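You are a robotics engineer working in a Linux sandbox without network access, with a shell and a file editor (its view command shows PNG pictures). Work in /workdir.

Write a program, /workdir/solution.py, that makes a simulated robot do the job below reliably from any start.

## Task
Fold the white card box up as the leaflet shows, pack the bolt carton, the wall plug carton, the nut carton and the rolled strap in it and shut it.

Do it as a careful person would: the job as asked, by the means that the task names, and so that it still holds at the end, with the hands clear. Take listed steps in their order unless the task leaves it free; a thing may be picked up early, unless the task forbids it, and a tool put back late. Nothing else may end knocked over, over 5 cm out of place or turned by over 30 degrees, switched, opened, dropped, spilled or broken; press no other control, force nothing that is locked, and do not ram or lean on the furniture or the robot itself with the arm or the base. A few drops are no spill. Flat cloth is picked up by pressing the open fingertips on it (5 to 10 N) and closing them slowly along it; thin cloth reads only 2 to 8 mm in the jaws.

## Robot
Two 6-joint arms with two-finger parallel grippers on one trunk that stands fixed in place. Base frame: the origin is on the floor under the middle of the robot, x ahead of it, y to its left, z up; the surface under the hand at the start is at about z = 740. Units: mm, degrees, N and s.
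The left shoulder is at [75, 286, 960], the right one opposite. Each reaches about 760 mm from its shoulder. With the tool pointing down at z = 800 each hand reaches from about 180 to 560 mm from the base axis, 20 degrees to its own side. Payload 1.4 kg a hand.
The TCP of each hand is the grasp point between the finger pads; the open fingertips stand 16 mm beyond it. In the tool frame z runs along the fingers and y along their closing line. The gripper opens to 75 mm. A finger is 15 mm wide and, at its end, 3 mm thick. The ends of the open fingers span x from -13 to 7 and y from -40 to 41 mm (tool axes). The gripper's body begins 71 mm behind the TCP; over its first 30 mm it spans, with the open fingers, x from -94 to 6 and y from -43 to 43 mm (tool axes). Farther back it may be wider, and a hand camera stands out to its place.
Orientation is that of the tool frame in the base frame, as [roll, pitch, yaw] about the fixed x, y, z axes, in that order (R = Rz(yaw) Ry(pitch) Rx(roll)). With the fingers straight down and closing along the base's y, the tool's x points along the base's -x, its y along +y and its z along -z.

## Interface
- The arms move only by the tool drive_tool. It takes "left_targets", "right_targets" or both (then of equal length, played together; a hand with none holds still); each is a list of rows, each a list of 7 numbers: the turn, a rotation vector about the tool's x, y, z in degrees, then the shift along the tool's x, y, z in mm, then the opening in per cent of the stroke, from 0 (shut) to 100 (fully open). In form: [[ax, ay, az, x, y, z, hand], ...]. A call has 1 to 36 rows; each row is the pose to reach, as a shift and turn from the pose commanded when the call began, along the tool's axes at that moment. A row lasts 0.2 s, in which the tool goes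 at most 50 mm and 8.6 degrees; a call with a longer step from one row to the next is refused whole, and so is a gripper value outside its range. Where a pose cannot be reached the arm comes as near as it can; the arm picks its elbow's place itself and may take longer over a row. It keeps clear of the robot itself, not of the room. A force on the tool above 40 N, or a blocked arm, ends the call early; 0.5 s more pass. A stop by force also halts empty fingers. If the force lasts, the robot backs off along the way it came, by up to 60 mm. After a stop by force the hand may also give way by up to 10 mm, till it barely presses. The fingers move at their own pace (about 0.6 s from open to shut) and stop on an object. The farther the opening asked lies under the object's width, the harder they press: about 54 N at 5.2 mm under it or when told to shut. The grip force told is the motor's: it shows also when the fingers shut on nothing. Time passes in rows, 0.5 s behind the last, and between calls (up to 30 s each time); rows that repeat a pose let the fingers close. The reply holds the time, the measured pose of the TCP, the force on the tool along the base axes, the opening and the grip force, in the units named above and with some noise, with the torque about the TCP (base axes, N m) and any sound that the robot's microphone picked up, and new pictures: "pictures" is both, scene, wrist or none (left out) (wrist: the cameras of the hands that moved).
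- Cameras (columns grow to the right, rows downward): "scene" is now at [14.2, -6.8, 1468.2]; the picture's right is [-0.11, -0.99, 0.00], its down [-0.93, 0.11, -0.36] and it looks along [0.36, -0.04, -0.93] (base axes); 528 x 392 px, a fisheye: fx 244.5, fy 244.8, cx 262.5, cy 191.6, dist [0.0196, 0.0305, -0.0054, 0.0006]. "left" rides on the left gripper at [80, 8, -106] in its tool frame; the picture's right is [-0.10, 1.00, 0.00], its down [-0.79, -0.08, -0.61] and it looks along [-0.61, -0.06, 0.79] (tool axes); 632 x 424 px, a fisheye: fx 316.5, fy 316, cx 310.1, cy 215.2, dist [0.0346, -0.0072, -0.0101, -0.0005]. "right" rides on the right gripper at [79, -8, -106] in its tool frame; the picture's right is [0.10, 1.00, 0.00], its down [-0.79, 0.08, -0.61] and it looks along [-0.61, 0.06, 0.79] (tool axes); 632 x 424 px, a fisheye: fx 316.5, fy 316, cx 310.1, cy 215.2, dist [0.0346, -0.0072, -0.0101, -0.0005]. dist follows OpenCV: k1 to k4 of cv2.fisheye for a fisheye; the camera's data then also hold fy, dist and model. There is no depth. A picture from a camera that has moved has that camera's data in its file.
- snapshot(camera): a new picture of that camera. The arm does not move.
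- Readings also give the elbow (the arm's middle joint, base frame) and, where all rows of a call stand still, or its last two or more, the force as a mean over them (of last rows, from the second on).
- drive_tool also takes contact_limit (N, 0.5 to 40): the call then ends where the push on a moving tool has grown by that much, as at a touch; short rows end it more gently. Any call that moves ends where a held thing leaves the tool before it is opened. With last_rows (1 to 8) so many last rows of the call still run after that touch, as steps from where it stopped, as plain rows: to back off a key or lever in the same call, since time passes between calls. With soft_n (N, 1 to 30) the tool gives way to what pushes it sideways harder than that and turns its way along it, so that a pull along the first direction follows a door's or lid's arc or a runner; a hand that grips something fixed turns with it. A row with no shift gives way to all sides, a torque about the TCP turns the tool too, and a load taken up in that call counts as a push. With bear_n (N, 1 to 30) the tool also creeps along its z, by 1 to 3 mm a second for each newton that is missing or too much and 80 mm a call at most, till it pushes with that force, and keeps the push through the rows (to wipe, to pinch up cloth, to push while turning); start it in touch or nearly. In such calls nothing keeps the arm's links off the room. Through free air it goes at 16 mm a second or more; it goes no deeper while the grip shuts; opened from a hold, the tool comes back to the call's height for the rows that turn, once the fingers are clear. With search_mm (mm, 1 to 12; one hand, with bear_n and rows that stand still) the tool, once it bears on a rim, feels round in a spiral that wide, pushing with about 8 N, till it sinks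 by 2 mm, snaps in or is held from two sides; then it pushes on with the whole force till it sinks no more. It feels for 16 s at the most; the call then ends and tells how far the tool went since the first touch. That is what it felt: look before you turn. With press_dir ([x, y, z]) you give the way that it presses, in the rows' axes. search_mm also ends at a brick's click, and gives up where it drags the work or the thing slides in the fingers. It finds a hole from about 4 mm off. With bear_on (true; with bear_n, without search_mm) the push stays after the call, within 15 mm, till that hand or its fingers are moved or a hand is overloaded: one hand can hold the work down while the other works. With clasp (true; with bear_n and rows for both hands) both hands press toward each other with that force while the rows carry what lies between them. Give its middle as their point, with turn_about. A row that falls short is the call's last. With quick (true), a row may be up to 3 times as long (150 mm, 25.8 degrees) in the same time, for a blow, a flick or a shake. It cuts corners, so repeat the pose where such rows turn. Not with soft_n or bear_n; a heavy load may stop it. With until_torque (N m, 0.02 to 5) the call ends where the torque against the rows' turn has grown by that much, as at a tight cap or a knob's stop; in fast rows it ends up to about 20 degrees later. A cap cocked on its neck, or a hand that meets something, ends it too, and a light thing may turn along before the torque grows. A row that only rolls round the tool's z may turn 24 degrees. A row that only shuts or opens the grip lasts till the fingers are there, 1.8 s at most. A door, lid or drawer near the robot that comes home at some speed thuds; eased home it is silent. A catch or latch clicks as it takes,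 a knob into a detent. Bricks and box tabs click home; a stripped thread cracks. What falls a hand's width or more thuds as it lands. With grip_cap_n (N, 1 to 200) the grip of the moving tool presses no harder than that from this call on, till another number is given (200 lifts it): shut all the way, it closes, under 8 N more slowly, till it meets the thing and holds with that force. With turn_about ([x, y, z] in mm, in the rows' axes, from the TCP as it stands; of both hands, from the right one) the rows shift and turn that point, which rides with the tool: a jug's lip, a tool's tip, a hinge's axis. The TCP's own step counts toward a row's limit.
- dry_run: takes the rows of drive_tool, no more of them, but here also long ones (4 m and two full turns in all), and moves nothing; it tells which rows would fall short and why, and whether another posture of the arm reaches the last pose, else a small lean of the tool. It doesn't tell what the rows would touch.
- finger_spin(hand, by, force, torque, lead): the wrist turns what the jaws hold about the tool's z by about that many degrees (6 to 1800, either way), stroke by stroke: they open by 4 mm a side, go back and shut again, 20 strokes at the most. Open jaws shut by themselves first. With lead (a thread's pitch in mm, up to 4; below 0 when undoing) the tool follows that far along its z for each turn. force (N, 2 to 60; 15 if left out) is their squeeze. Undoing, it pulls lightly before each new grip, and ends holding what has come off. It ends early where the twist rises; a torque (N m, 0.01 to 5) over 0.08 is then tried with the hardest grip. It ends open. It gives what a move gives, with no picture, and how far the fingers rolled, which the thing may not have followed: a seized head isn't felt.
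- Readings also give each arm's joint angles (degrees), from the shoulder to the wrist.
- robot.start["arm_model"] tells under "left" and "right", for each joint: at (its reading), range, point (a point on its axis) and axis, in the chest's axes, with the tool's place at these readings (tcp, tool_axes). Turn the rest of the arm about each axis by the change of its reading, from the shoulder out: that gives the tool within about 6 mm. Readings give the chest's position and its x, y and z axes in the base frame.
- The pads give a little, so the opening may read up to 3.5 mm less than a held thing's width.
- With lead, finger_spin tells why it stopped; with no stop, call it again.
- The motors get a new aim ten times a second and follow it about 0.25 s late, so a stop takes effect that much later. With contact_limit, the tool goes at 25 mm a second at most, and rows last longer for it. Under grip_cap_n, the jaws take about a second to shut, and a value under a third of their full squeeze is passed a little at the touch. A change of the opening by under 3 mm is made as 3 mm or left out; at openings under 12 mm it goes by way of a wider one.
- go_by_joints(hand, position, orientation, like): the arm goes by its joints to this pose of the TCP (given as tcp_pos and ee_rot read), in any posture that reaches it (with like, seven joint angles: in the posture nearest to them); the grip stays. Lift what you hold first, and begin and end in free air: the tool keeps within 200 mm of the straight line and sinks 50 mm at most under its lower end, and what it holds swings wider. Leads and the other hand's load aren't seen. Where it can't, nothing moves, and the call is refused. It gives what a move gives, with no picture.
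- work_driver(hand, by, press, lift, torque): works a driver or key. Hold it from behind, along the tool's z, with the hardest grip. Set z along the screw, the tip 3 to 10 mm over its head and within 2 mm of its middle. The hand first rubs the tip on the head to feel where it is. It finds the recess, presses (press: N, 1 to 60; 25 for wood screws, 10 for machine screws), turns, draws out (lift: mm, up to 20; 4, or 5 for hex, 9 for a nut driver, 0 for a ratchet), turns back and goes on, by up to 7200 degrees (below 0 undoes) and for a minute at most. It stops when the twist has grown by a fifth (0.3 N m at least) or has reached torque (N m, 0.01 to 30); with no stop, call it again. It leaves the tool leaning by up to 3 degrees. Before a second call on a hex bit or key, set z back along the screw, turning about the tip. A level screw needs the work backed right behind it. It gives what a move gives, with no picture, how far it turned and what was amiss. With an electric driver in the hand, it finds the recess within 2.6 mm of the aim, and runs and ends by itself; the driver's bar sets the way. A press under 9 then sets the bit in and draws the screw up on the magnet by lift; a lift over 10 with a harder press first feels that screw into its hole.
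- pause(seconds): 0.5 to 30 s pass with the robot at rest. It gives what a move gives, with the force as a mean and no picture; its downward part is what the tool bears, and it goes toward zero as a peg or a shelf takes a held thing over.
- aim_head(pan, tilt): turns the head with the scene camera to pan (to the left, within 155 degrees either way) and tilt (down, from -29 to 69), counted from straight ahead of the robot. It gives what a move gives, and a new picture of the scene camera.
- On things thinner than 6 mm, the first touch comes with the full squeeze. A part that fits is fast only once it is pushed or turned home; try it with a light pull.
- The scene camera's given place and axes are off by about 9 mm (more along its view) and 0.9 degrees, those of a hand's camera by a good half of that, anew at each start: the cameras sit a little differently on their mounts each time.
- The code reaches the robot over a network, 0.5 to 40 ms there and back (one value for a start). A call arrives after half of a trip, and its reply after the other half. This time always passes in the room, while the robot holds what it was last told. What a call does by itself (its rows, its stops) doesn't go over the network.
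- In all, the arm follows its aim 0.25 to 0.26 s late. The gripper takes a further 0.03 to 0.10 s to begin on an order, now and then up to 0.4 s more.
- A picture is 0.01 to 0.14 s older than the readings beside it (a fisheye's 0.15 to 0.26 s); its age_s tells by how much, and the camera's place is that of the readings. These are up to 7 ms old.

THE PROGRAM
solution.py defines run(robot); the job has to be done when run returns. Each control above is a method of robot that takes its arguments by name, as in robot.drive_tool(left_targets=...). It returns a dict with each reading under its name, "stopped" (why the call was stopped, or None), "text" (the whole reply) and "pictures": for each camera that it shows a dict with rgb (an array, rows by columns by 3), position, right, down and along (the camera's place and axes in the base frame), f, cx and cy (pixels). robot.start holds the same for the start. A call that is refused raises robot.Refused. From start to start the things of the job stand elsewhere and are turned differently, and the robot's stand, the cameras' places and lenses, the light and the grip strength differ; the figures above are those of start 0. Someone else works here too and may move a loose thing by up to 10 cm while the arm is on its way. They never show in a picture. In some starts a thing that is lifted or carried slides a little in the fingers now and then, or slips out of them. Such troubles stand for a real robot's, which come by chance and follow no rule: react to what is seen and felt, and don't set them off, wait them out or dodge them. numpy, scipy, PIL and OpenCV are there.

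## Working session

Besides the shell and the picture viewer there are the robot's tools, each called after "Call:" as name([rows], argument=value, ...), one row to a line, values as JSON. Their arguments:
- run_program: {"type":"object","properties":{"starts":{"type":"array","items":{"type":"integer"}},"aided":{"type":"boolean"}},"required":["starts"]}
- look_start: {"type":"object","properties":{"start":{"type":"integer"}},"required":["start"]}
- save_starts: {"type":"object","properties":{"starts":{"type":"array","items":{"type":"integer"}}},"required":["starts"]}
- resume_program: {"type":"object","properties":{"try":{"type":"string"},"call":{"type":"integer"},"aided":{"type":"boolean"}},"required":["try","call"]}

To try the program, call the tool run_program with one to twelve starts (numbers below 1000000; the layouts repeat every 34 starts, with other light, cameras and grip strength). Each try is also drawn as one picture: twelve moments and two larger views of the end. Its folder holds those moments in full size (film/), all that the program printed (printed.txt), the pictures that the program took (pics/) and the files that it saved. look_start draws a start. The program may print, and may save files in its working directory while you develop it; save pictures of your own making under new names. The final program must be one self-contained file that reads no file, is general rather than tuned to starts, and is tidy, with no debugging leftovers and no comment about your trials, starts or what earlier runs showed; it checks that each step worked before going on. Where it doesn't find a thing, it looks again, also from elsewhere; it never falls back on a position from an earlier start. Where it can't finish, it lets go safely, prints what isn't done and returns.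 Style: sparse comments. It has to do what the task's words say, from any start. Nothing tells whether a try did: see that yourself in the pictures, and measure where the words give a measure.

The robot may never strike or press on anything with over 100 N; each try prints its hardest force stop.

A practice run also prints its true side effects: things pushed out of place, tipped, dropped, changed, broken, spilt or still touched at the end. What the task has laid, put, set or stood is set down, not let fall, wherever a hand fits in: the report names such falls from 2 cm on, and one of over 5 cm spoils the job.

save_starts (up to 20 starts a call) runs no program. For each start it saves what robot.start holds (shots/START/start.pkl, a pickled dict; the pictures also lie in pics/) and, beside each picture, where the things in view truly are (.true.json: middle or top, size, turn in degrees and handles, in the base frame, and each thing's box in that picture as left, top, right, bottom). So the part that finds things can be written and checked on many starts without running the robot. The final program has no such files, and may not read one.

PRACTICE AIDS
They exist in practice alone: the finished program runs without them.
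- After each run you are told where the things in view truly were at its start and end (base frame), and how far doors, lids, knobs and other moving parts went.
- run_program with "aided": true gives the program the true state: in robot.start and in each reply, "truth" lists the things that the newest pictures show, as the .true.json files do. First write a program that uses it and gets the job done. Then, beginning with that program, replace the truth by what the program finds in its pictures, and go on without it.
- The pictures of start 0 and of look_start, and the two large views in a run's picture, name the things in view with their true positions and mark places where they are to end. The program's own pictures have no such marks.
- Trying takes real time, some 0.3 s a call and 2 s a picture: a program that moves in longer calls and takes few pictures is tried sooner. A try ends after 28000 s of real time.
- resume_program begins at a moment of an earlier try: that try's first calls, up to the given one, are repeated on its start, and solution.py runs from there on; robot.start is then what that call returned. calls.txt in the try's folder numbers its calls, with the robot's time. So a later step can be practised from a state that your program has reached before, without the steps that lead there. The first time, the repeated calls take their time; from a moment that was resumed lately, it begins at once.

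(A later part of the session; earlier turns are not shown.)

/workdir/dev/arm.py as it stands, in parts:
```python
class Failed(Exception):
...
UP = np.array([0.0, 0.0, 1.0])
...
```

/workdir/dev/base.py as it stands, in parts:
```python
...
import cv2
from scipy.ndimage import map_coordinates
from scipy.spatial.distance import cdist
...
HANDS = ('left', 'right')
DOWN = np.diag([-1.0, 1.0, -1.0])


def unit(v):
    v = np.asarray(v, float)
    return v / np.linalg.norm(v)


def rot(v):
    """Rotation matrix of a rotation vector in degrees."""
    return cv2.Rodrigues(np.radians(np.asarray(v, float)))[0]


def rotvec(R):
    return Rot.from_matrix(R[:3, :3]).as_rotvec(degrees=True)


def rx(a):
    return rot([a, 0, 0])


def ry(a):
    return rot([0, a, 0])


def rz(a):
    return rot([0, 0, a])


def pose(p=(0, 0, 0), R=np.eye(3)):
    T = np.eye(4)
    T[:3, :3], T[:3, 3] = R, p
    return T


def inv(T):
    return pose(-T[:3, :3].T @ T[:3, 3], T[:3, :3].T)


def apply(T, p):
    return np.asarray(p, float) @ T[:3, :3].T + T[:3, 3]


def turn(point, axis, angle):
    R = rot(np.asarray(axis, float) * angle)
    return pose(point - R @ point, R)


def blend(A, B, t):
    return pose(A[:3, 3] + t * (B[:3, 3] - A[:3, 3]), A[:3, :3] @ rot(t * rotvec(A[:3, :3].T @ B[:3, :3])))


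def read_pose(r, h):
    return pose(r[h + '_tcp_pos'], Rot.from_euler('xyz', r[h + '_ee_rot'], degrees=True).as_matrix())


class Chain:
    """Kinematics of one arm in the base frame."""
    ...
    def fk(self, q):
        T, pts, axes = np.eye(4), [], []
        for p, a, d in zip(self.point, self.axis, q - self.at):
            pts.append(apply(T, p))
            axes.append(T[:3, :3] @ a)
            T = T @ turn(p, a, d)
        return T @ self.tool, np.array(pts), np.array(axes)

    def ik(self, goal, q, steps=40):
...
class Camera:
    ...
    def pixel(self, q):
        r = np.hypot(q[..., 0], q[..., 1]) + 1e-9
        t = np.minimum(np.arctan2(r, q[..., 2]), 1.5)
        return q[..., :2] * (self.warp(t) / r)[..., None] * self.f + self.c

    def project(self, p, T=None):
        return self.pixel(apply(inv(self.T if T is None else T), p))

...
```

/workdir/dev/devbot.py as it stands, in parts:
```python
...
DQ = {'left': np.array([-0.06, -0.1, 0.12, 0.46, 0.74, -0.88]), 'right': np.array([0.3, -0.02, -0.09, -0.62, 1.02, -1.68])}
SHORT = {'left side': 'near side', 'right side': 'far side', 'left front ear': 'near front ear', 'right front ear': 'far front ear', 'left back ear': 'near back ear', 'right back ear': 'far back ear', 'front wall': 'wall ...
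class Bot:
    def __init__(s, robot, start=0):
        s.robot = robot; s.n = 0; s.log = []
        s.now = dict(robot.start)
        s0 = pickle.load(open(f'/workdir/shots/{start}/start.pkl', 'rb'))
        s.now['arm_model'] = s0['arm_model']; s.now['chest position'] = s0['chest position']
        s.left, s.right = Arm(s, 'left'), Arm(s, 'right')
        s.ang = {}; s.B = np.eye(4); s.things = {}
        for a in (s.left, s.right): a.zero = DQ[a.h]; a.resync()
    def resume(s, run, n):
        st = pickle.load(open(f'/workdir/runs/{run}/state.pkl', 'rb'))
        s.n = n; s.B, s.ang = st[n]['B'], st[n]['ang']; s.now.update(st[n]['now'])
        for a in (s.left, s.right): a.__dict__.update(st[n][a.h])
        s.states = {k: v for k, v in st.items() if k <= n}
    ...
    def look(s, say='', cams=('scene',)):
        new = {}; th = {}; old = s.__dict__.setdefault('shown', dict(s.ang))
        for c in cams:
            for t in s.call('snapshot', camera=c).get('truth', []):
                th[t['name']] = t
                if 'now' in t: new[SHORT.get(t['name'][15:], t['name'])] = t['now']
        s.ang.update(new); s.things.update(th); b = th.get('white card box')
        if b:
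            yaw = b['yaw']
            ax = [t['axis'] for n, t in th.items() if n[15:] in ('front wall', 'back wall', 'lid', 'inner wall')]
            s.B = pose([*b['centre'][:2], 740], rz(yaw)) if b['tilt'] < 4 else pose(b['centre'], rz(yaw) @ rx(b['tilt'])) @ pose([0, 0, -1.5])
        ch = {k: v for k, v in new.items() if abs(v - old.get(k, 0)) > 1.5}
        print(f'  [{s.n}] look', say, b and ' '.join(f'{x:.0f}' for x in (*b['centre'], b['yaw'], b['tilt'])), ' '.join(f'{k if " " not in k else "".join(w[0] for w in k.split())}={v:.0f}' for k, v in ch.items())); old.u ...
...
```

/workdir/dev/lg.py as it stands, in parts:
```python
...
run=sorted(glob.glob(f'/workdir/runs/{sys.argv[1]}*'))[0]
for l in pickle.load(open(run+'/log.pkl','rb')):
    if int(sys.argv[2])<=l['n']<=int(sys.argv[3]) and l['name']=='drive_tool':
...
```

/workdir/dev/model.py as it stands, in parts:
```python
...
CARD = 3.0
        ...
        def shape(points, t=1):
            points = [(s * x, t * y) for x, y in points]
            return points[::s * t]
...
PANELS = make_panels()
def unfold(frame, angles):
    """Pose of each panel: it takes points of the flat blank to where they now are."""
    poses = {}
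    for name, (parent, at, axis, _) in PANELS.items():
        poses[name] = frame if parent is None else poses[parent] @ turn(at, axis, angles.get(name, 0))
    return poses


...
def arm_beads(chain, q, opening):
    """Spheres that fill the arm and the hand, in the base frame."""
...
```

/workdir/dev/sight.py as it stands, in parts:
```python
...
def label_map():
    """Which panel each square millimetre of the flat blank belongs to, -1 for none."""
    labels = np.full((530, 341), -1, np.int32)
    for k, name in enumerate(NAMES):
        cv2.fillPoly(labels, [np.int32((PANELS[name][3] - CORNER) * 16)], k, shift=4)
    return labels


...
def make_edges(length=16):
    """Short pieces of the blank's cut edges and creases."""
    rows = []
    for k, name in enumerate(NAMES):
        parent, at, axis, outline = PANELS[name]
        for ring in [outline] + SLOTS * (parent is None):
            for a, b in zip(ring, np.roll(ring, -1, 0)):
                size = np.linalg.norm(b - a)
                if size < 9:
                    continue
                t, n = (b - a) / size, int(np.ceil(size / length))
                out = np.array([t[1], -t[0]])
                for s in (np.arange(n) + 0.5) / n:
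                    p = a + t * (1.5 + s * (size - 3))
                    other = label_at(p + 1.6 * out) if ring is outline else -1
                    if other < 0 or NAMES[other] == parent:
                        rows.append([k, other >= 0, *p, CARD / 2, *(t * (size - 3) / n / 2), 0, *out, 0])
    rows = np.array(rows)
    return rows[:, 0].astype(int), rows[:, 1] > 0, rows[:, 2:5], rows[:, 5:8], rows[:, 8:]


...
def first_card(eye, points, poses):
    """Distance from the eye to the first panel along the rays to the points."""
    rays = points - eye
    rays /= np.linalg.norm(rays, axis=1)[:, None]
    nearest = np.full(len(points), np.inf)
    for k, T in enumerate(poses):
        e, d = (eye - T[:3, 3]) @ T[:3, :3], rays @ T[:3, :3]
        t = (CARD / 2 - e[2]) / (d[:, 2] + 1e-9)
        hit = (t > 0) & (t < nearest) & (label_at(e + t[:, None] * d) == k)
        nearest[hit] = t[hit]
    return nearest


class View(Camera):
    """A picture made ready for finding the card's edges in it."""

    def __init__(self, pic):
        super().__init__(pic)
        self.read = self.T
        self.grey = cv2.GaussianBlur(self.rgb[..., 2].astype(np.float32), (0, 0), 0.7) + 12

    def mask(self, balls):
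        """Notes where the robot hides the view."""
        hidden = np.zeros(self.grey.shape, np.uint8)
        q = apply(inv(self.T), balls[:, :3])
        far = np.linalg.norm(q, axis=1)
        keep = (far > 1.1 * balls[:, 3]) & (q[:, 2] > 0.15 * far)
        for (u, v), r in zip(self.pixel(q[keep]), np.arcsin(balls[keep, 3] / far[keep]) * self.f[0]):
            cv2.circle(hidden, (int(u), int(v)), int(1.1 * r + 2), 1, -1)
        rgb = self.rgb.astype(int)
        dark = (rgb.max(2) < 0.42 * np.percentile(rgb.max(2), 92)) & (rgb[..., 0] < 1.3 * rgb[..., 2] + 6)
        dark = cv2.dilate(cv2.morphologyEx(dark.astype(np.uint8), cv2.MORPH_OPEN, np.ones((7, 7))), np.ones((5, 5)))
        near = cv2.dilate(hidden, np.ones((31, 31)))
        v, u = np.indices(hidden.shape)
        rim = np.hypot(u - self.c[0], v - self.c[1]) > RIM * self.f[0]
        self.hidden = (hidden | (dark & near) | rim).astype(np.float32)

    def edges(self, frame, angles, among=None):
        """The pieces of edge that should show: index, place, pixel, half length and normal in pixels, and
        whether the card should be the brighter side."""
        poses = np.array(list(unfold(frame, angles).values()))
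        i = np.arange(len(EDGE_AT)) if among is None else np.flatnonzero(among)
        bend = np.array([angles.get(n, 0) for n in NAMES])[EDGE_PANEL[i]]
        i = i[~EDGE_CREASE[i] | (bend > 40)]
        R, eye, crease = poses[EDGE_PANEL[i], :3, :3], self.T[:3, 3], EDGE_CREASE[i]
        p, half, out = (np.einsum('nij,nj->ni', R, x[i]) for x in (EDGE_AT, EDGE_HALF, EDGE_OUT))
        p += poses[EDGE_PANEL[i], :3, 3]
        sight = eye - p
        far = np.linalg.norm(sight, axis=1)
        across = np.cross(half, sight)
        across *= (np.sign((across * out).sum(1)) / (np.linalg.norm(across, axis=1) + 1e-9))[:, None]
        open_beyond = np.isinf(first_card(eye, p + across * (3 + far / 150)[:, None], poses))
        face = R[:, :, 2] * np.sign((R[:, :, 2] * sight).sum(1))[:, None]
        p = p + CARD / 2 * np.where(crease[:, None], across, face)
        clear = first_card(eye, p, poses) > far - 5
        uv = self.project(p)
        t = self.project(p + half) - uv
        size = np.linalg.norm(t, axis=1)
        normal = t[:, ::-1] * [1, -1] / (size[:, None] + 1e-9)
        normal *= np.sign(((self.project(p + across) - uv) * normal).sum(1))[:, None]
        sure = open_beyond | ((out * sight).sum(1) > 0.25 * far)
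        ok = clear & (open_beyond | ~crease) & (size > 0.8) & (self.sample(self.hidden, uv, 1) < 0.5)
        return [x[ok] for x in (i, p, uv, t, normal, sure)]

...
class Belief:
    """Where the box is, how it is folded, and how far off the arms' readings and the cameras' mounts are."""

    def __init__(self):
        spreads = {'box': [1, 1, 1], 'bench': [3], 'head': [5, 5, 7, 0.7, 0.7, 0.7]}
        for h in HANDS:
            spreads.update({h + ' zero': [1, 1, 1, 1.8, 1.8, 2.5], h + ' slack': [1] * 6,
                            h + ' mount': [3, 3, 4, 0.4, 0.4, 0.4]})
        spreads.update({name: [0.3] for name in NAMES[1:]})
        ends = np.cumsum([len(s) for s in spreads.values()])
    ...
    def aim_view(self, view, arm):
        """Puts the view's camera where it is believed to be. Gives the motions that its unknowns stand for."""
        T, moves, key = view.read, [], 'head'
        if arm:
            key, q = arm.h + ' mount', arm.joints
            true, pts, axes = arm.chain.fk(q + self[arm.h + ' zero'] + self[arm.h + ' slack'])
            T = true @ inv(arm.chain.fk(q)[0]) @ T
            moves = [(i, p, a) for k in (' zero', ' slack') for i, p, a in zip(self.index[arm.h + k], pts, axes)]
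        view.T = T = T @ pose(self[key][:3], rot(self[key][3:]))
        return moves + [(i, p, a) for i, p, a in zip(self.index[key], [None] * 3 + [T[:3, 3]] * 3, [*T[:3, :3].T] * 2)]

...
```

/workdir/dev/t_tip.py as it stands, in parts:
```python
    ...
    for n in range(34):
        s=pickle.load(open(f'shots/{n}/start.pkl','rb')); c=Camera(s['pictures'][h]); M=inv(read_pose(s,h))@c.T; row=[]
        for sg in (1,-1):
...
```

View /workdir/pics/m.png

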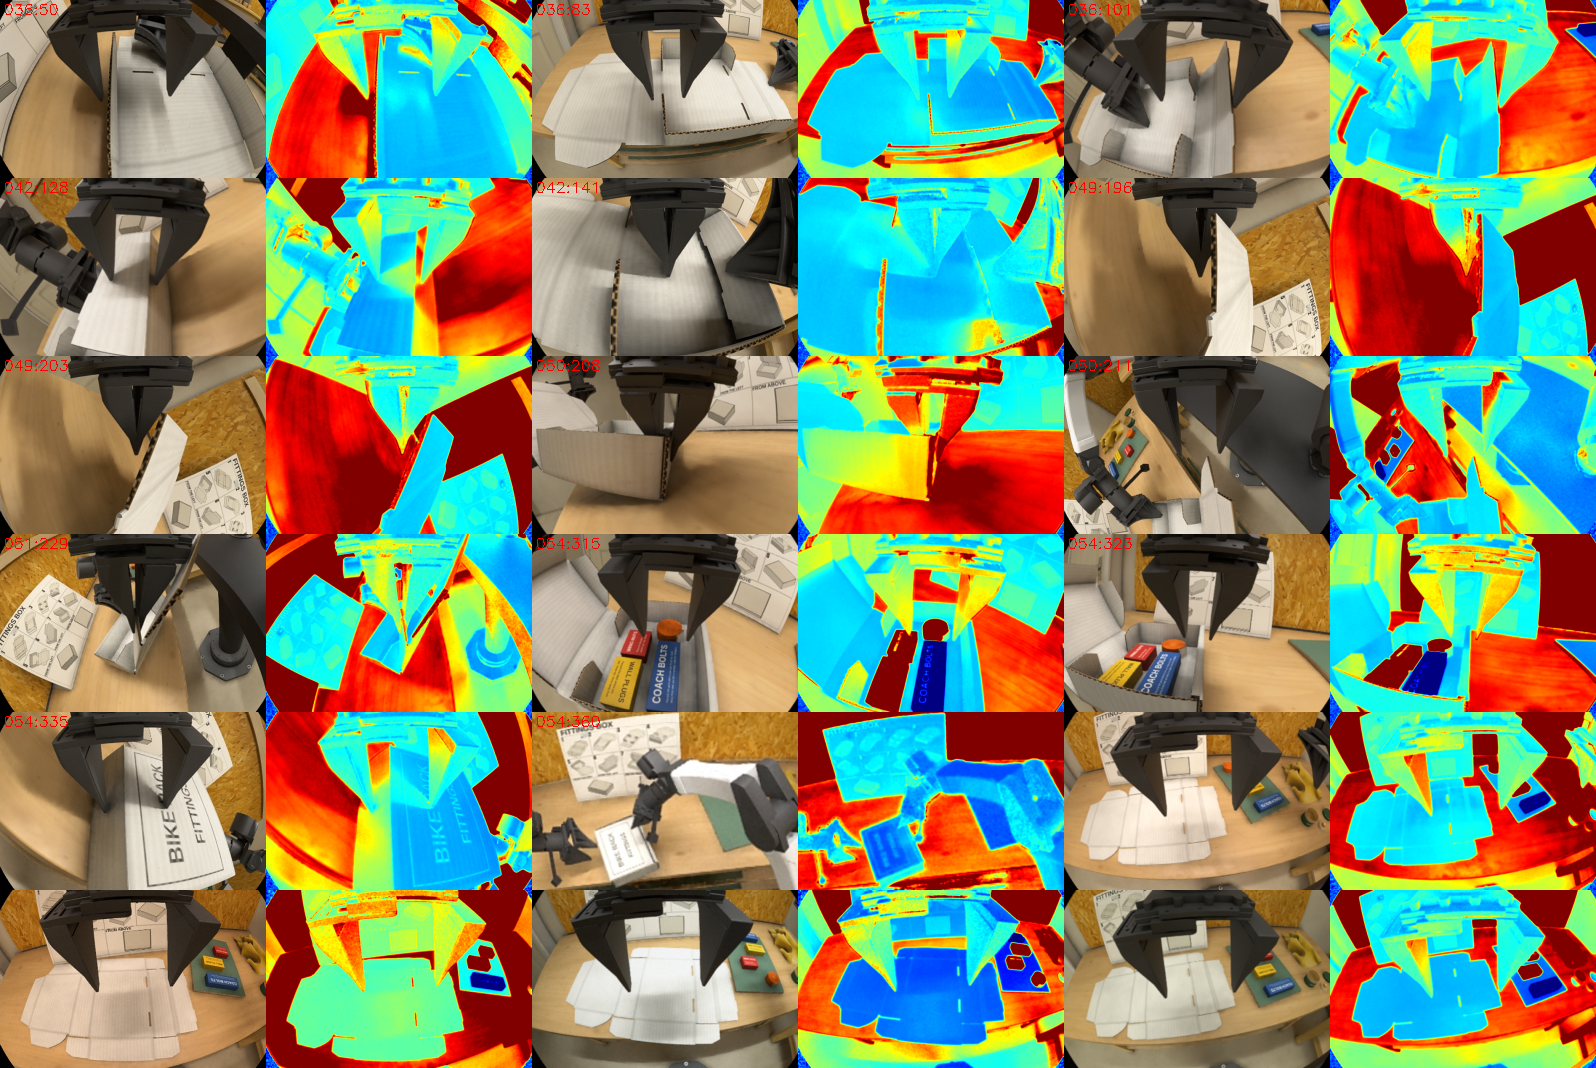

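```bash
mkdir -p /workdir/src && cd /workdir && cp dev/base.py src/a_base.py && cp dev/model.py src/b_model.py && python3 - <<'EOF'
s=open('src/a_base.py').read()
s=s.replace("from scipy.ndimage import map_coordinates","from scipy.ndimage import grey_dilation, map_coordinates")
s=s.replace("DOWN = np.diag([-1.0, 1.0, -1.0])\n","DOWN = np.diag([-1.0, 1.0, -1.0])\nACROSS, ALONG, UP = np.eye(3)\n\n\nclass Failed(Exception):\n    pass\n")
s=s.replace("""def ry(a):
    return rot([0, a, 0])


""","")
open('src/a_base.py','w').write(s)
EOF
cat > src/c_arm.py <<'EOF'


TIP = np.array([0.0, 0.0, 16.0])
STROKE = 75.0
SOFT = np.array([0.19, 0.19, 0.19, 2.3, 3.0, 5.7])  # give of the motors, degrees per N m
FLEX = np.array([0.1, 0.08, 0.05, 0.6, 0.6, 0.8])  # give beyond the motors, which no reading shows
DRAG = np.array([0.1, 0.38, 0.33, 0.5, 0.5, 0.4])  # lag from friction, degrees
PLAY = np.array([0.11, 0.08, 0.03, 0.1, 0.1, 0.12])


def aim(lean, heading, camera):
    """Tool axes: leaning from straight down toward heading, with the camera's side toward the azimuth `camera`."""
    return rot(rz(heading) @ [0, -lean, 0]) @ rz(camera - 180) @ DOWN


def place(p, R, point=TIP):
    """Tool pose that puts its `point` at p."""
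    return pose(np.asarray(p, float) - R @ point, R)


class Arm:
    """One arm. Poses given to it are true ones; `zero` holds the errors of its joint readings."""

    def __init__(self, job, h):
        self.job, self.h = job, h
        self.chain = Chain(job.now, h)
        self.zero = np.zeros(6)
        self.opening = min(STROKE, job.now[h + '_opening'])
        self.point = TIP
        self.resync()
        self.seen_at = self.aimed

    def resync(self):
        self.cmd, self.push, self.drag = read_pose(self.job.now, self.h), np.zeros(3), np.zeros(6)
        self.aimed = self.joints

    def set_zero(self, zero):
        self.aimed, self.zero = self.aimed + zero - self.zero, zero

    @property
    def other(self):
        return self.job.arms[self.h == 'left']

    @property
    def readings(self):
        return np.array(self.job.now[self.h + '_joint angles'])[self.chain.k]

    @property
    def joints(self):
        return self.readings + self.sag(self.readings, self.push, self.point)[0]

    @property
    def tool(self):
        return self.chain.fk(self.joints)[0]

    @property
    def goal(self):
        return self.chain.fk(self.aimed)[0]

    @property
    def force(self):
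        return np.array(self.job.now[self.h + '_wrist_force'])

    @property
    def gap(self):
        return self.job.now[self.h + '_opening']

    def beads(self):
        return arm_beads(self.chain, self.joints, self.gap)

    def sag(self, q, push, point):
        """How far the joints lie from their readings, and the torque that the push takes."""
        T, pts, axes = self.chain.fk(q)
        weight = np.cross(axes, apply(T, [-20, 0, -110]) - pts)[:, 2] * -0.008
        torque = np.cross(axes, apply(T, point) - pts) @ push / 1000
        return self.zero + FLEX * (weight - torque) - PLAY * self.drag / DRAG, torque

    def solve(self, T):
        """Joint angles for a pose, or None."""
        x, y = T[:2, 3] - self.chain.point[0, :2]
        swing = np.degrees(np.arctan2(y, x)) * np.sign(self.chain.axis[0, 2])
        for roll in (0, 80, -80):
            q, miss = self.chain.ik(T, [swing, 40, 90, 40, 90, roll], 60)
            if miss < 0.5:
                return q

    def rows(self, path, openings, forces, point, step):
        """Commands that lead through the poses, allowing for the joints' give and friction."""
        rows, q, drag = [], self.aimed, self.drag
        was = self.goal, self.opening, self.push
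        for now in zip(path, openings, forces):
            D = inv(was[0]) @ now[0]
            n = int(max(np.linalg.norm(D[:3, 3]) / step, np.linalg.norm(rotvec(D)) / 7)) + 1
            for t in np.arange(1, n + 1) / n:
                T, gap, F = blend(was[0], now[0], t), was[1] + t * (now[1] - was[1]), was[2] + t * (now[2] - was[2])
                before, (q, miss) = q, self.chain.ik(T, q)
                if miss > 6:
                    self.drag = drag
                    raise Failed(f'the {self.h} arm cannot reach {T[:3, 3].round()}')
                self.drag = np.clip(self.drag + 4 * (q - before), -DRAG, DRAG)
                sag, torque = self.sag(q, F, point)
                command = np.clip(q - sag + SOFT * torque + self.drag, self.chain.lo, self.chain.hi)
                rows.append((self.chain.fk(command)[0], gap))
            was = now
        self.aimed = q
        return rows
EOF
cat > src/d_sight.py <<'EOF'


NAMES = list(PANELS)
SLOTS = [np.array([(s * 38, -72), (s * 38, -67), (s * 74, -67), (s * 74, -72)][::s], float) for s in (1, -1)]
CORNER = np.array([-170, -200])


def label_map():
    """Which panel each square millimetre of the flat blank belongs to, -1 for none."""
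    labels = np.full((530, 341), -1, np.int32)
    for k, name in enumerate(NAMES):
        cv2.fillPoly(labels, [np.int32((PANELS[name][3] - CORNER) * 16)], k, shift=4)
    return labels


LABELS = label_map()


def label_at(p):
    i = np.clip(np.nan_to_num(p[..., :2] - CORNER).round(), 0, [340, 529]).astype(int)
    return LABELS[i[..., 1], i[..., 0]]


def make_edges(length=16):
    """Short pieces of the blank's cut edges and creases."""
    rows = []
    for k, name in enumerate(NAMES):
        parent, at, axis, outline = PANELS[name]
        for ring in [outline] + SLOTS * (parent is None):
            for a, b in zip(ring, np.roll(ring, -1, 0)):
                size = np.linalg.norm(b - a)
                if size < 9:
                    continue
                t, n = (b - a) / size, int(np.ceil(size / length))
                out = np.array([t[1], -t[0]])
                for s in (np.arange(n) + 0.5) / n:
                    p = a + t * (1.5 + s * (size - 3))
                    other = label_at(p + 1.6 * out) if ring is outline else -1
                    if other < 0 or NAMES[other] == parent:
                        rows.append([k, other >= 0, *p, CARD / 2, *(t * (size - 3) / n / 2), 0, *out, 0])
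    rows = np.array(rows)
    return rows[:, 0].astype(int), rows[:, 1] > 0, rows[:, 2:5], rows[:, 5:8], rows[:, 8:]


EDGE_PANEL, EDGE_CREASE, EDGE_AT, EDGE_HALF, EDGE_OUT = make_edges()


def carried_by(name):
    return [name] + [n for k in NAMES if PANELS[k][0] == name for n in carried_by(k)]


EDGE_ON = {name: np.isin(EDGE_PANEL, [NAMES.index(n) for n in carried_by(name)]) for name in NAMES}


def first_card(eye, points, poses):
    """Distance from the eye to the first panel along the rays to the points."""
    rays = points - eye
    rays /= np.linalg.norm(rays, axis=1)[:, None]
    nearest = np.full(len(points), np.inf)
    for k, T in enumerate(poses):
        e, d = (eye - T[:3, 3]) @ T[:3, :3], rays @ T[:3, :3]
        t = (CARD / 2 - e[2]) / (d[:, 2] + 1e-9)
        hit = (t > 0) & (t < nearest) & (label_at(e + t[:, None] * d) == k)
        nearest[hit] = t[hit]
    return nearest


def sample(image, uv, outside):
    return map_coordinates(image, [uv[..., 1], uv[..., 0]], order=1, cval=outside)


RIM = 1.09
FAINT = 0.045
NEUTRAL = 0.35


class View(Camera):
    """A picture made ready for finding the card's edges in it."""

    def __init__(self, pic, arm):
        super().__init__(pic)
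        self.arm, self.name, self.read = arm, arm.h if arm else 'scene', self.T
        self.grey = cv2.GaussianBlur(self.rgb[..., 2].astype(np.float32), (0, 0), 0.7) + 12
        level = np.log(cv2.GaussianBlur(self.rgb.astype(np.float32), (0, 0), 0.8) + 6)
        self.hue = level[..., [0, 2]] - level[..., 1:2]
        if arm:
            self.on_tool, self.bare = inv(read_pose(arm.job.now, arm.h)) @ self.T, arm.joints - arm.zero

    def mask(self, balls):
        """Notes where the robot hides the view."""
        hidden = np.zeros(self.grey.shape, np.uint8)
        q = apply(inv(self.T), balls[:, :3])
        far = np.linalg.norm(q, axis=1)
        keep = (far > np.maximum(1.1 * balls[:, 3], 60)) & (q[:, 2] > 0.15 * far)
        for (u, v), r in zip(self.pixel(q[keep]), np.arcsin(balls[keep, 3] / far[keep]) * self.f[0]):
            cv2.circle(hidden, (int(u), int(v)), int(1.1 * r + 2), 1, -1)
        rgb = self.rgb.astype(int)
        dark = (rgb.max(2) < 0.42 * np.percentile(rgb.max(2), 92)) & (rgb[..., 0] < 1.3 * rgb[..., 2] + 6)
        dark = cv2.dilate(cv2.morphologyEx(dark.astype(np.uint8), cv2.MORPH_OPEN, np.ones((7, 7))), np.ones((5, 5)))
        near = cv2.dilate(hidden, np.ones((31, 31)))
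        v, u = np.indices(hidden.shape)
        rim = np.hypot(u - self.c[0], v - self.c[1]) > RIM * self.f[0]
        self.hidden = (hidden | (dark & near) | rim).astype(np.float32)

    def edges(self, frame, angles, among):
        """The pieces of edge that should show: index, place, pixel, half length and normal in pixels, and
        whether the card should be the brighter side."""
        poses = np.array(list(unfold(frame, angles).values()))
        bend = np.array([angles.get(n, 0) for n in NAMES])[EDGE_PANEL]
        i = np.flatnonzero(among & (~EDGE_CREASE | (bend > 40)))
        R, eye, crease = poses[EDGE_PANEL[i], :3, :3], self.T[:3, 3], EDGE_CREASE[i]
        p, half, out = (np.einsum('nij,nj->ni', R, x[i]) for x in (EDGE_AT, EDGE_HALF, EDGE_OUT))
        p += poses[EDGE_PANEL[i], :3, 3]
        sight = eye - p
        far = np.linalg.norm(sight, axis=1)
        across = np.cross(half, sight)
        across *= (np.sign((across * out).sum(1)) / (np.linalg.norm(across, axis=1) + 1e-9))[:, None]
        open_beyond = np.isinf(first_card(eye, p + across * (3 + far / 150)[:, None], poses))
        facing = (R[:, :, 2] * sight).sum(1) / far
        p = p + CARD / 2 * np.where(crease[:, None], across, R[:, :, 2] * np.sign(facing)[:, None])
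        clear = first_card(eye, p, poses) > far - 5
        uv = self.project(p)
        t = self.project(p + half) - uv
        size = np.linalg.norm(t, axis=1)
        normal = t[:, ::-1] * [1, -1] / (size[:, None] + 1e-9)
        normal *= np.sign(((self.project(p + across) - uv) * normal).sum(1))[:, None]
        sure = open_beyond | ((out * sight).sum(1) > 0.25 * far)
        ok = clear & (open_beyond | ~crease) & (size > 0.8) & (sample(self.hidden, uv, 1) < 0.5)
        return [x[ok] for x in (i, p, uv, t, normal, sure)]

    def contrast(self, uv, t, normal, sure, reach):
        """Offsets along the normals and the step in brightness at each; NaN where it is hidden."""
        s = np.arange(-reach - 1, reach + 1.01, 0.5)
        q = uv[:, None, None] + s[:, None, None] * normal[:, None, None] + np.linspace(-1, 1, 7)[:, None] * t[:, None, None]
        level = sample(self.grey, q, 1).mean(2)
        step = (level[:, :-4] - level[:, 4:]) / np.maximum(level[:, :-4], level[:, 4:])
        hidden = sample(self.hidden, q[:, :, ::3], 1).max(2) > 0.1
        return s[2:-2], np.where(hidden[:, :-4] | hidden[:, 4:], np.nan, np.where(sure[:, None], step, np.abs(step)))

    def support(self, t, sure, step):
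        """What each step in brightness tells for an edge there, or against it."""
        worth = np.minimum(np.linalg.norm(t, axis=1) / 5, 1) * np.where(sure, 1, 0.4)
        return np.nan_to_num(np.clip(step / 0.22, 0, 1) - NEUTRAL) * worth[:, None]

    def fingertip(self, guess):
        """Pixel of the dark fingertip's end near the guess, or None."""
        u, v = np.int32(guess) - [24, 26]
        window = cv2.resize(self.rgb[v:v + 56, u:u + 48].max(2).astype(np.float32), None, fx=4, fy=4,
                            interpolation=cv2.INTER_CUBIC)
        dark, light = np.percentile(window, [5, 60])
        _, labels, stats, _ = cv2.connectedComponentsWithStats((window < (dark + light) / 2).astype(np.uint8))
        if light < 2.5 * dark or len(stats) < 2:
            return None
        k = 1 + stats[1:, 4].argmax()
        top = stats[k, 1]
        columns = np.flatnonzero(labels[min(top + 12, 223)] == k)
        if top > 4 and 27 <= len(columns) <= 40:
            return np.array([u + columns.mean() / 4 - 0.375, v + top / 4 - 0.5])


SLACK = np.array([0.1, 0.13, 0.16, 0.4, 0.4, 0.4])
PIVOT = np.array([0, -78.0, 0])


class Belief:
    """Where the box is, how it is folded, and how far off the arms' readings and the cameras' mounts are."""

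    def __init__(self):
        spreads = {'box': [1, 1, 1], 'tilt': [0.05], 'bench': [3], 'scene mount': [5, 5, 7, 0.7, 0.7, 0.7]}
        for h in HANDS:
            spreads.update({h + ' zero': [1, 1, 1, 1.8, 1.8, 2.5], h + ' slack': SLACK,
                            h + ' mount': [3, 3, 4, 0.4, 0.4, 0.4]})
        spreads.update({name: [0.3] for name in NAMES[1:]})
        ends = np.cumsum([len(s) for s in spreads.values()])
        self.index = {k: np.arange(e - len(s), e) for (k, s), e in zip(spreads.items(), ends)}
        self.x = np.zeros(ends[-1])
        self.P = np.diag(np.concatenate(list(spreads.values())) ** 2.0)
        self['bench'] = 740

    def __getitem__(self, key):
        x = self.x[self.index[key]]
        return x if len(x) > 1 else x[0]

    def __setitem__(self, key, value):
        self.x[self.index[key]] = value

    def copy(self):
        twin = Belief()
        twin.x, twin.P = self.x.copy(), self.P.copy()
        return twin

    def reset(self, key, value, spread):
        i = self.index[key]
        self.x[i], self.P[i], self.P[:, i] = value, 0, 0
        self.P[i, i] = np.square(spread)

    def loosen(self, key, spread, keep=1.0):
        i = self.index[key]
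        self.x[i] *= keep
        self.P[i] *= keep
        self.P[:, i] *= keep
        self.P[i, i] += np.square(spread)

    @property
    def footing(self):
        x, y, yaw = self['box']
        return pose([x, y, self['bench']], rz(yaw))

    @property
    def frame(self):
        return self.footing @ turn(PIVOT, ACROSS, self['tilt'])

    @property
    def angles(self):
        return {name: self[name] for name in NAMES[1:]}

    def aim_view(self, view):
        """Puts the view's camera where it is believed to be. Gives the motions that its unknowns stand for."""
        T, moves, h = view.read, [], view.name
        if view.arm:
            tool, pts, axes = view.arm.chain.fk(view.bare + self[h + ' zero'] + self[h + ' slack'])
            T = tool @ view.on_tool
            moves = [(i, p, a) for k in (' zero', ' slack') for i, p, a in zip(self.index[h + k], pts, axes)]
        view.T = T = T @ pose(self[h + ' mount'][:3], rot(self[h + ' mount'][3:]))
        return moves + list(zip(self.index[h + ' mount'], [None] * 3 + [T[:3, 3]] * 3, [*T[:3, :3].T] * 2))

    def slopes(self, view, moves, p, normal, i=None):
        """How far each point moves along its normal in the picture with each unknown."""
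        uv = view.project(p)
        g = np.stack([((view.project(p + 0.1 * e) - uv) * normal).sum(1) * 10 for e in np.eye(3)], 1)

        def slope(at, axis):
            return g @ axis if at is None else np.radians((np.cross(axis, p - at) * g).sum(1))
        J = np.zeros((len(p), len(self.x)))
        for k, at, axis in moves:
            J[:, k] = -slope(at, axis)
        if i is not None:
            F = self.footing
            J[:, self.index['box']] = np.c_[g[:, :2], slope(F[:3, 3], UP)]
            J[:, self.index['tilt'][0]] = slope(apply(F, PIVOT), F[:3, 0])
            J[:, self.index['bench']] = g[:, 2:]
            for name, T in list(unfold(self.frame, self.angles).items())[1:]:
                _, at, axis, _ = PANELS[name]
                J[:, self.index[name][0]] = EDGE_ON[name][i] * slope(apply(T, at), T[:3, :3] @ axis)
        return J

    def fit_fingers(self, view):
        """Learns where a hand's camera sits from the tips of its open fingers."""
        for side in (-1, 1):
            moves = self.aim_view(view)[-6:]
            mount = self[view.name + ' mount']
            p = apply(view.T @ inv(view.on_tool @ pose(mount[:3], rot(mount[3:]))), [[6.5, side * 40, 16]] * 2)
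            guess = view.project(p[0])
            seen = view.fingertip(guess)
            if seen is not None:
                J = self.slopes(view, moves, p, np.eye(2))
                weight = np.linalg.inv(J @ self.P @ J.T + 0.8 * np.eye(2))
                if (seen - guess) @ weight @ (seen - guess) < 16:
                    gain = self.P @ J.T @ weight
                    self.x, self.P = self.x + gain @ (seen - guess), self.P - gain @ J @ self.P

    def measure(self, views, among, reach):
        """For all pieces of edge in view: slopes, offsets, steps in brightness, support and distance."""
        parts = []
        for view in views:
            moves = self.aim_view(view)
            i, p, uv, t, normal, sure = view.edges(self.frame, self.angles, among)
            s, step = view.contrast(uv, t, normal, sure, reach)
            parts.append((self.slopes(view, moves, p, normal, i), np.nan_to_num(step), view.support(t, sure, step),
                          np.linalg.norm(p - view.T[:3, 3], axis=1)))
        return s, *(np.concatenate(x) for x in zip(*parts))

    def fit(self, views, among=EDGE_ON['floor']):
        """Fits the model's edges to the pictures: a random search first, then least squares.
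        Gives the support found and the share of the edges that showed."""
        x0, weight, random = self.x.copy(), np.linalg.inv(self.P), np.random.default_rng(0)
        for reach, widths in ((48, (12, 6, 3)), (12, (3, 1.5))):
            s, J, _, support, _ = self.measure(views, among, reach)
            if len(J) < 6:
                self.x = x0
                return 0.0, 0.0
            best, P = np.zeros((1, len(x0))), self.P if reach > 20 else self.narrowed(weight, J, 6)
            for width in widths:
                d = np.arange(-int(3 * width), int(3 * width) + 1)[None] / 2
                table = grey_dilation(support, structure=-0.35 * (d / width) ** 2)
                table[:, [0, -1]] = 0
                draws = random.normal(size=(2400, len(x0))) @ np.linalg.cholesky(P).T
                dx = np.vstack([best, np.resize(best, draws.shape) + draws * random.uniform(0.3, 1.3, (2400, 1))])
                k = np.clip((dx @ J.T - s[0]) * 2 + 0.5, 0, len(s) - 1).astype(int)
                off = self.x - x0 + dx
                score = table[np.arange(len(J)), k].sum(1) - 0.5 * ((off @ weight) * off).sum(1) * 0.35
                best, P = dx[np.argsort(-score)[:12]], self.narrowed(weight, J, width)
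            self.x = self.x + best[0]
        for reach in (5, 3, 2.5):
            s, J, step, support, far = self.measure(views, among, np.ceil(reach))
            peak = (step >= np.roll(step, 1, 1)) & (step >= np.roll(step, -1, 1)) & (step > FAINT)
            peak[:, [0, -1]] = False
            k = (peak * np.sqrt(np.clip(step, 0, 0.5)) * np.maximum(0, 1 - 0.6 * (s / reach) ** 2)).argmax(1)
            n = np.flatnonzero(k > 0)
            a, b, c = (step[n, k[n] + d] for d in (-1, 0, 1))
            J, miss = J[n], s[k[n]] + 0.25 * (a - c) / (a - 2 * b + c - 1e-9)
            noise = np.hypot(reach / 4, 200 / far[n]) * np.clip(0.15 / b, 1, 2)
            dx = np.zeros(len(x0))
            for soft in (9, 3, 1.5, 1):
                w = 1 / (noise ** 2 + (miss - J @ dx) ** 2 / soft)
                P = np.linalg.inv(weight + (J.T * w) @ J)
                dx = P @ (J.T @ (w * miss) - weight @ (self.x - x0))
            self.x = self.x + dx
        self.P = (P + P.T) / 2
        return self.judge(views, among)

    @staticmethod
    def narrowed(weight, J, width):
        P = np.linalg.inv(weight + J.T @ J * 4 / (len(J) * width ** 2))
        return (P + P.T) / 2

    def judge(self, views, among, angles={}, reach=1.5):
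        total, most = 0.0, 1e-9
        for view in views:
            self.aim_view(view)
            _, _, uv, t, normal, sure = view.edges(self.frame, {**self.angles, **angles}, among)
            step = view.contrast(uv, t, normal, sure, reach)[1]
            total += view.support(t, sure, step).max(1).sum()
            most += view.support(t, sure, step * 0 + 1).max(1).sum()
        return total, total / most
EOF
cat > dev/vt2.py <<'EOF'
"""offline vision tests on logged pictures"""
import sys,pickle,glob,time,numpy as np
exec(''.join(open(f).read() for f in sorted(glob.glob('/workdir/src/[a-e]_*.py'))))
np.set_printoptions(suppress=True,linewidth=190,precision=1)
SHORT = {'left side': 'near side', 'right side': 'far side', 'left front ear': 'near front ear', 'right front ear': 'far front ear', 'left back ear': 'near back ear', 'right back ear': 'far back ear', 'front wall': 'wall', 'wall top': 'top', 'inner wall': 'inner', 'back wall': 'back', 'lid': 'lid', 'lid flap': 'flap', 'left lid wing': 'near wing', 'right lid wing': 'far wing'}
DQ = {'left': np.array([-0.06, -0.1, 0.12, 0.46, 0.74, -0.88]), 'right': np.array([0.3, -0.02, -0.09, -0.62, 1.02, -1.68])}
MT = {'left':[1.11,-3.25,1.05,-0.1,-0.15,-0.2],'right':[-0.53,2.75,2.17,-0.38,-0.44,-0.51]}
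class B0: pass
def setup(start=0):
    b=B0(); b.now=pickle.load(open(f'/workdir/shots/{start}/start.pkl','rb')); b.arms=[Arm(b,h) for h in HANDS]; return b
def truth(now):
    ang={SHORT[t['name'][15:]]:t['now'] for t in now.get('truth',[]) if 'now' in t and t['name'][15:] in SHORT}
    box=[t for t in now.get('truth',[]) if t['name']=='white card box']
    if not box: return None,ang
    t=box[0]; F=pose(t['centre'],rz(t['yaw'])@rx(t['tilt']))@pose([0,0,-1.5]); G=F@inv(turn(PIVOT,ACROSS,t['tilt']))
    return np.array([*G[:2,3],t['yaw'],t['tilt']]),ang
def make_view(b,bel,cam,pic):
    v=View(pic,None if cam=='scene' else b.arms[HANDS.index(cam)]); bel.aim_view(v)
    v.mask(np.vstack([a.beads()+[0,0,0,4*(a is not v.arm)] for a in b.arms])); return v
def draw(v,bel,K=1.0,text=''):
    bel.aim_view(v)
    im=v.rgb[...,::-1].copy(); im[v.hidden>0]=im[v.hidden>0]*[1,0.7,1]; off=np.zeros(2)
    if not v.arm:
        off=np.clip(v.project(bel.frame[:3,3])-[105,70],0,[317,250]).astype(int); im=im[off[1]:off[1]+141,off[0]:off[0]+210]; K*=3
    im=cv2.resize(im,None,fx=K,fy=K,interpolation=cv2.INTER_AREA if K<1 else cv2.INTER_CUBIC)
    i,p,uv,t,n,sure=v.edges(bel.frame,bel.angles,EDGE_ON['floor']); s,st=v.contrast(uv,t,n,sure,1.5)
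    for a,d,su,g in zip(uv-off,t,sure,np.nan_to_num(st).max(1)):
        col=((0,200,0) if su else (255,160,0)) if g>0.077 else ((0,0,255) if su else (0,160,255))
        cv2.line(im,tuple(np.int32(((a-d*.6+.5)*K-.5)*16)),tuple(np.int32(((a+d*.6+.5)*K-.5)*16)),col,1,cv2.LINE_AA,4)
    im=np.ascontiguousarray(im[::-1,::-1]) if v.arm else im
    cv2.putText(im,text,(3,14),0,0.5,(0,0,255),1); return im
def montage(ims,w=3):
    H,W=max(i.shape[0] for i in ims),max(i.shape[1] for i in ims)
    ims=[np.pad(i,((0,H-i.shape[0]),(0,W-i.shape[1]),(0,0))) for i in ims]; w=min(w,len(ims))
    while len(ims)%w: ims.append(ims[0]*0)
    cv2.imwrite('/workdir/pics/m.png',np.vstack([np.hstack(ims[i:i+w]) for i in range(0,len(ims),w)]))
def old_logs(runs):
    b=setup(0)
    for run in runs:
        d=glob.glob(f'/workdir/runs/{run}*')[0]; L=pickle.load(open(d+'/log.pkl','rb')); st=pickle.load(open(d+'/state.pkl','rb'))
        ang=dict(st[max(k for k in st if k<L[0]['n'])]['ang'])
        for l in L:
            if not l['now']['pictures']: continue
            box,a=truth(l['now']); ang.update(a); b.now=l['now']
            for x in b.arms: x.zero=DQ[x.h]; x.drag=l['drag'][x.h]; x.push=l['push'][x.h]
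            if box is not None: yield run,l['n'],b,box,dict(ang),*list(l['now']['pictures'].items())[0]
def known(box,ang,sb=(0.5,0.5,0.4),sa=0.7):
    bel=Belief(); bel.reset('box',box[:3],sb); bel.reset('bench',740,0.1); bel.reset('tilt',box[3],0.05+(box[3]>2))
    for h in HANDS: bel.reset(h+' zero',DQ[h],0.05); bel.reset(h+' mount',MT[h],[.3,.3,.3,.05,.05,.05])
    for k,x in ang.items(): bel.reset(k,x,sa)
    return bel
EOF
cat > dev/t_v3.py <<'EOF'
exec(open('/workdir/dev/vt2.py').read())
rng=np.random.default_rng(1); ims=[]; SB=np.array([6,6,3.]); out=[]
for run,n,b,box,ang,cam,pic in old_logs(sys.argv[1].split(',')):
    bel=known(box,ang); v=make_view(b,bel,cam,pic); t=time.time(); q=bel.fit([v]); t=time.time()-t
    if cam=='scene': continue
    tip=lambda e: apply(inv(e.frame)@v.arm.chain.fk(v.bare+e[cam+' zero']+e[cam+' slack'])[0],TIP)
    errs=[]
    for k in range(3):
        e=known(box+np.r_[rng.normal(size=3)*SB,0],{k:x+(x>5)*rng.normal()*3 for k,x in ang.items()},SB,0.7)
        for kk,x in ang.items():
            if x>5: e.loosen(kk,3)
        e.fit([v]); errs.append(np.linalg.norm(tip(e)-tip(bel)))
    out.append(errs)
    if max(errs)>3 or q[1]<0.45:
        print(run,n,cam[0],'q %.0f %.2f'%q,'slack',bel[cam+' slack'],'err',np.array(errs),'t %.2f'%t); ims.append(draw(v,bel,0.6,f'{run}:{n}'))
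out=np.array(out); print(len(out),np.percentile(out,[50,75,90,97]))
montage(ims[:16],4)
EOF
python3 dev/t_v3.py 036,041,042,045
```

```text
036 103 r q 22 0.52 slack [-0.  -0.   0.1  0.5  0.2  0.3] err [0.4 0.5 4.8] t 0.06
036 106 r q 15 0.57 slack [-0.  -0.  -0.  -0.2  0.2  0.3] err [ 1.3  4.1 15.8] t 0.05
036 108 r q 14 0.70 slack [ 0.  -0.   0.  -0.1  0.3  0. ] err [0.8 6.  3.6] t 0.04
036 111 r q 15 0.44 slack [-0.   0.  -0.   0.1  0.1 -0. ] err [0.7 2.5 0.4] t 0.05
036 115 r q 24 0.65 slack [-0.1  0.1 -0.1 -0.1 -0.2  0.2] err [1.6 3.9 4.9] t 0.05
036 121 r q 6 0.44 slack [-0.  -0.  -0.   0.   0.   0.2] err [14.1  0.8  1.8] t 0.04
036 123 r q 11 0.53 slack [ 0.1  0.1 -0.  -0.3 -0.4  0.1] err [9.6 0.5 1.2] t 0.05
036 125 r q 22 0.66 slack [ 0.1  0.   0.   0.1 -0.2  0.1] err [ 0.7 20.7  0.6] t 0.05
036 129 r q 9 0.50 slack [ 0.1  0.  -0.  -0.1 -0.2 -0.3] err [4.3 3.2 6.9] t 0.05
036 131 r q 11 0.49 slack [ 0.1 -0.2 -0.1 -0.   0.  -0.2] err [3.3 6.1 4.3] t 0.05
036 133 r q 5 0.26 slack [ 0.  -0.1 -0.1 -0.3 -0.1  0.3] err [ 1.  15.6 14.3] t 0.04
036 135 r q 7 0.40 slack [ 0.1 -0.2 -0.2 -0.3  0.  -0.2] err [ 4.4 12.7  1.2] t 0.05
036 137 r q 8 0.40 slack [ 0.1 -0.1 -0.1 -0.2 -0.  -0.2] err [5.9 0.4 1.3] t 0.04
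036 138 l q 27 0.57 slack [ 0.   0.2 -0.  -0.6  0.2  0.1] err [0.6 0.9 3.1] t 0.07
041 107 r q 24 0.58 slack [ 0.  -0.1 -0.1 -0.1  0.1  0.3] err [2.2 7.  1.8] t 0.06
041 111 r q 16 0.45 slack [-0.  -0.  -0.1 -0.1  0.1  0.2] err [5.9 1.5 1.6] t 0.06
041 114 r q 6 0.30 slack [-0.   0.  -0.  -0.1 -0.   0.2] err [3.4 0.5 0.2] t 0.05
041 116 r q 15 0.45 slack [-0.  -0.4 -0.4 -1.  -0.9  0.6] err [5.8 3.2 8.9] t 0.06
041 120 r q 13 0.37 slack [ 0.  -0.  -0.   0.1 -0.   0.1] err [5.2 6.7 5.2] t 0.06
042 124 r q 5 0.38 slack [-0.  -0.1 -0.  -0.1 -0.1  0.1] err [6.2 3.  2.2] t 0.04
042 126 r q 7 0.41 slack [-0.  -0.1  0.   0.1 -0.2 -0.3] err [7.1 3.1 1.8] t 0.04
042 128 r q 13 0.61 slack [ 0.   0.1 -0.  -0.1 -0.5  0.1] err [34.9  1.8  6.2] t 0.05
042 130 r q 23 0.57 slack [ 0.  -0.  -0.   0.1 -0.5  0. ] err [5.1 4.6 1.5] t 0.06
042 132 r q 7 0.37 slack [ 0.1  0.   0.  -0.2 -0.1 -0.3] err [3.4 3.  1.7] t 0.05
042 134 r q 7 0.41 slack [ 0.   0.  -0.  -0.2 -0.1 -0.2] err [2.  5.3 2.4] t 0.05
042 136 r q 9 0.42 slack [-0.  -0.   0.   0.3  0.   0. ] err [24.9  7.8  5.2] t 0.05
042 138 r q 11 0.62 slack [-0.  -0.   0.1  0.5  0.6  0.4] err [5.7 4.3 2.7] t 0.04
042 140 r q 4 0.36 slack [-0.  -0.   0.   0.3 -0.   0.1] err [5.2 3.1 6.5] t 0.05
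045 171 l q 16 0.68 slack [ 0.  -0.  -0.  -0.2 -0.  -0.1] err [5.5 7.7 0.6] t 0.05
045 173 l q 16 0.63 slack [ 0.  -0.  -0.  -0.2  0.  -0.2] err [0.1 2.1 3.9] t 0.05
045 175 l q 16 0.64 slack [ 0.   0.   0.  -0.1 -0.1 -0.2] err [5.9 0.3 6.1] t 0.05
045 180 l q 18 0.65 slack [ 0.  -0.  -0.  -0.2  0.1 -0.2] err [0.5 0.3 7.2] t 0.05
56 [ 1.5  4.1  6.6 14.3]
```

View /workdir/pics/m.png

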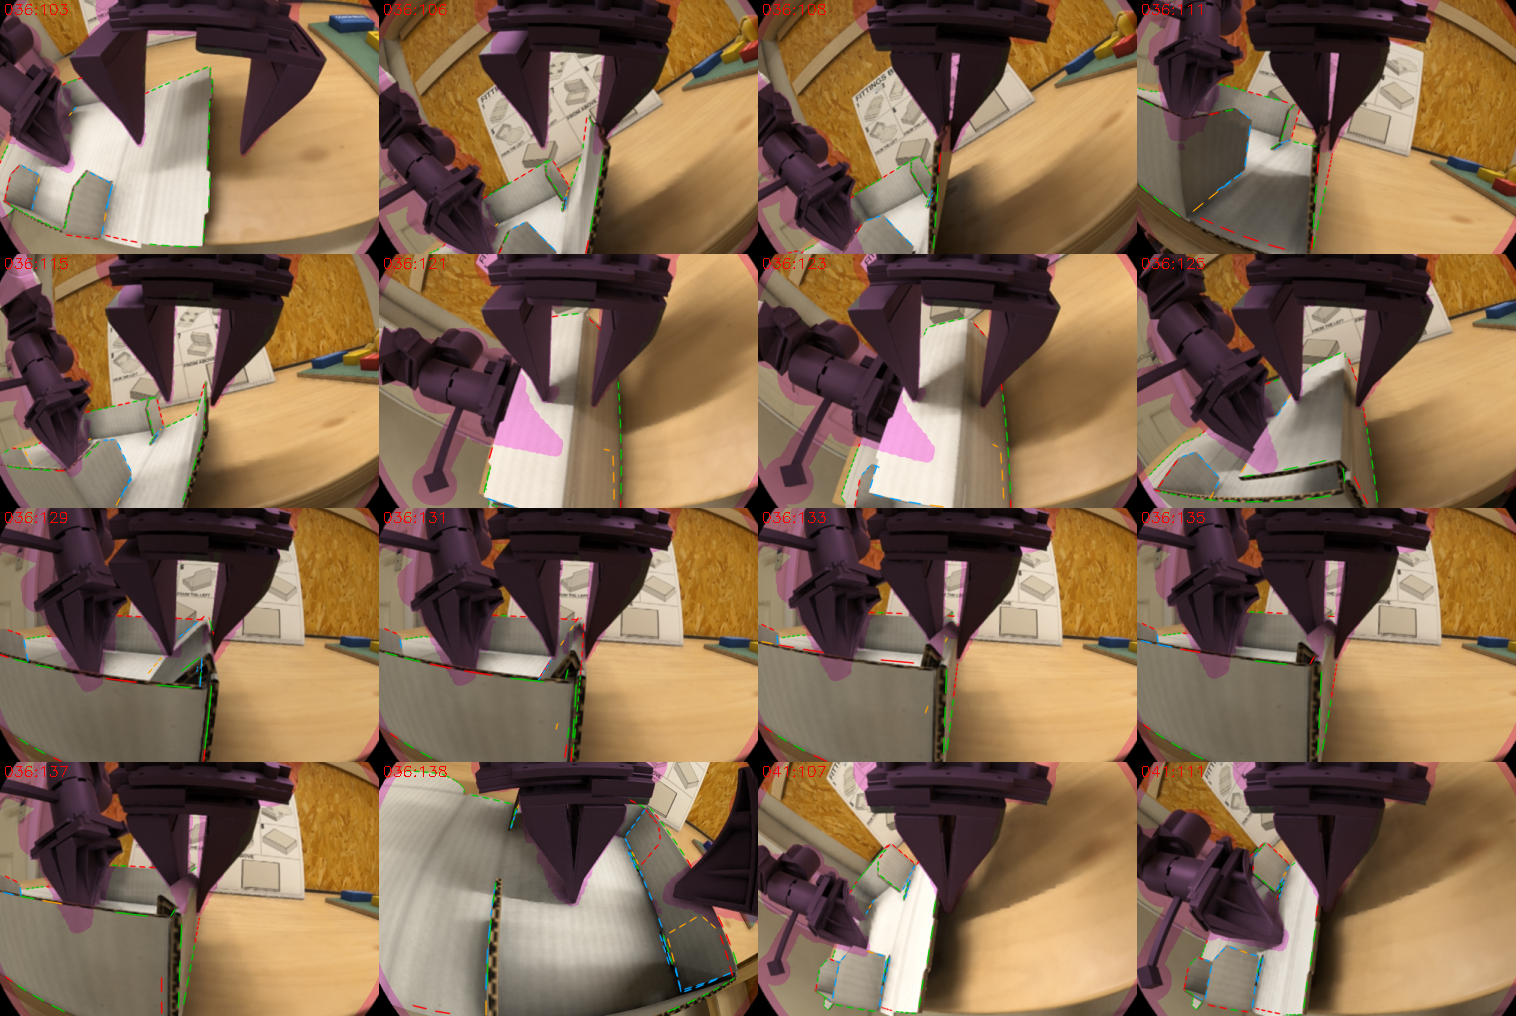

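```bash
cd /workdir && python3 - <<'EOF'
s=open('src/d_sight.py').read()
old=s[s.index("        level = sample(self.grey, q, 1).mean(2)"):s.index("    def support(self")]
new='''        level, warmth = (sample(image, q, 1).mean(2) for image in (self.grey, self.warmth))
        step = (level[:, :-4] - level[:, 4:]) / np.maximum(level[:, :-4], level[:, 4:])
        step = np.where(sure[:, None], np.maximum(step + 0.6 * (warmth[:, 4:] - warmth[:, :-4]), -0.35 * step), np.abs(step))
        hidden = sample(self.hidden, q[:, :, ::3], 1).max(2) > 0.1
        return s[2:-2], np.where(hidden[:, :-4] | hidden[:, 4:], np.nan, step)

'''
s=s.replace(old,new)
s=s.replace("        self.hue = level[..., [0, 2]] - level[..., 1:2]\n","        self.hue, self.warmth = level[..., [0, 2]] - level[..., 1:2], level[..., 0] - level[..., 2]\n")
s=s.replace("np.clip(step / 0.22, 0, 1)","np.clip(step / np.where(sure, 0.28, 0.18)[:, None], 0, 1)")
open('src/d_sight.py','w').write(s)
EOF
python3 dev/t_v3.py 036,041,042,045 | tail -1;  python3 dev/t_v3.py 049,050,051,054 | cut -c1-120 | tail -70 | awk '{print $1,$2,$3,$5,$6,$(NF-4),$(NF-3),$(NF-2)}' | column -c 200
```

```text
56 [ 1.5  4.   7.  12.5]bash: column: command not found
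```

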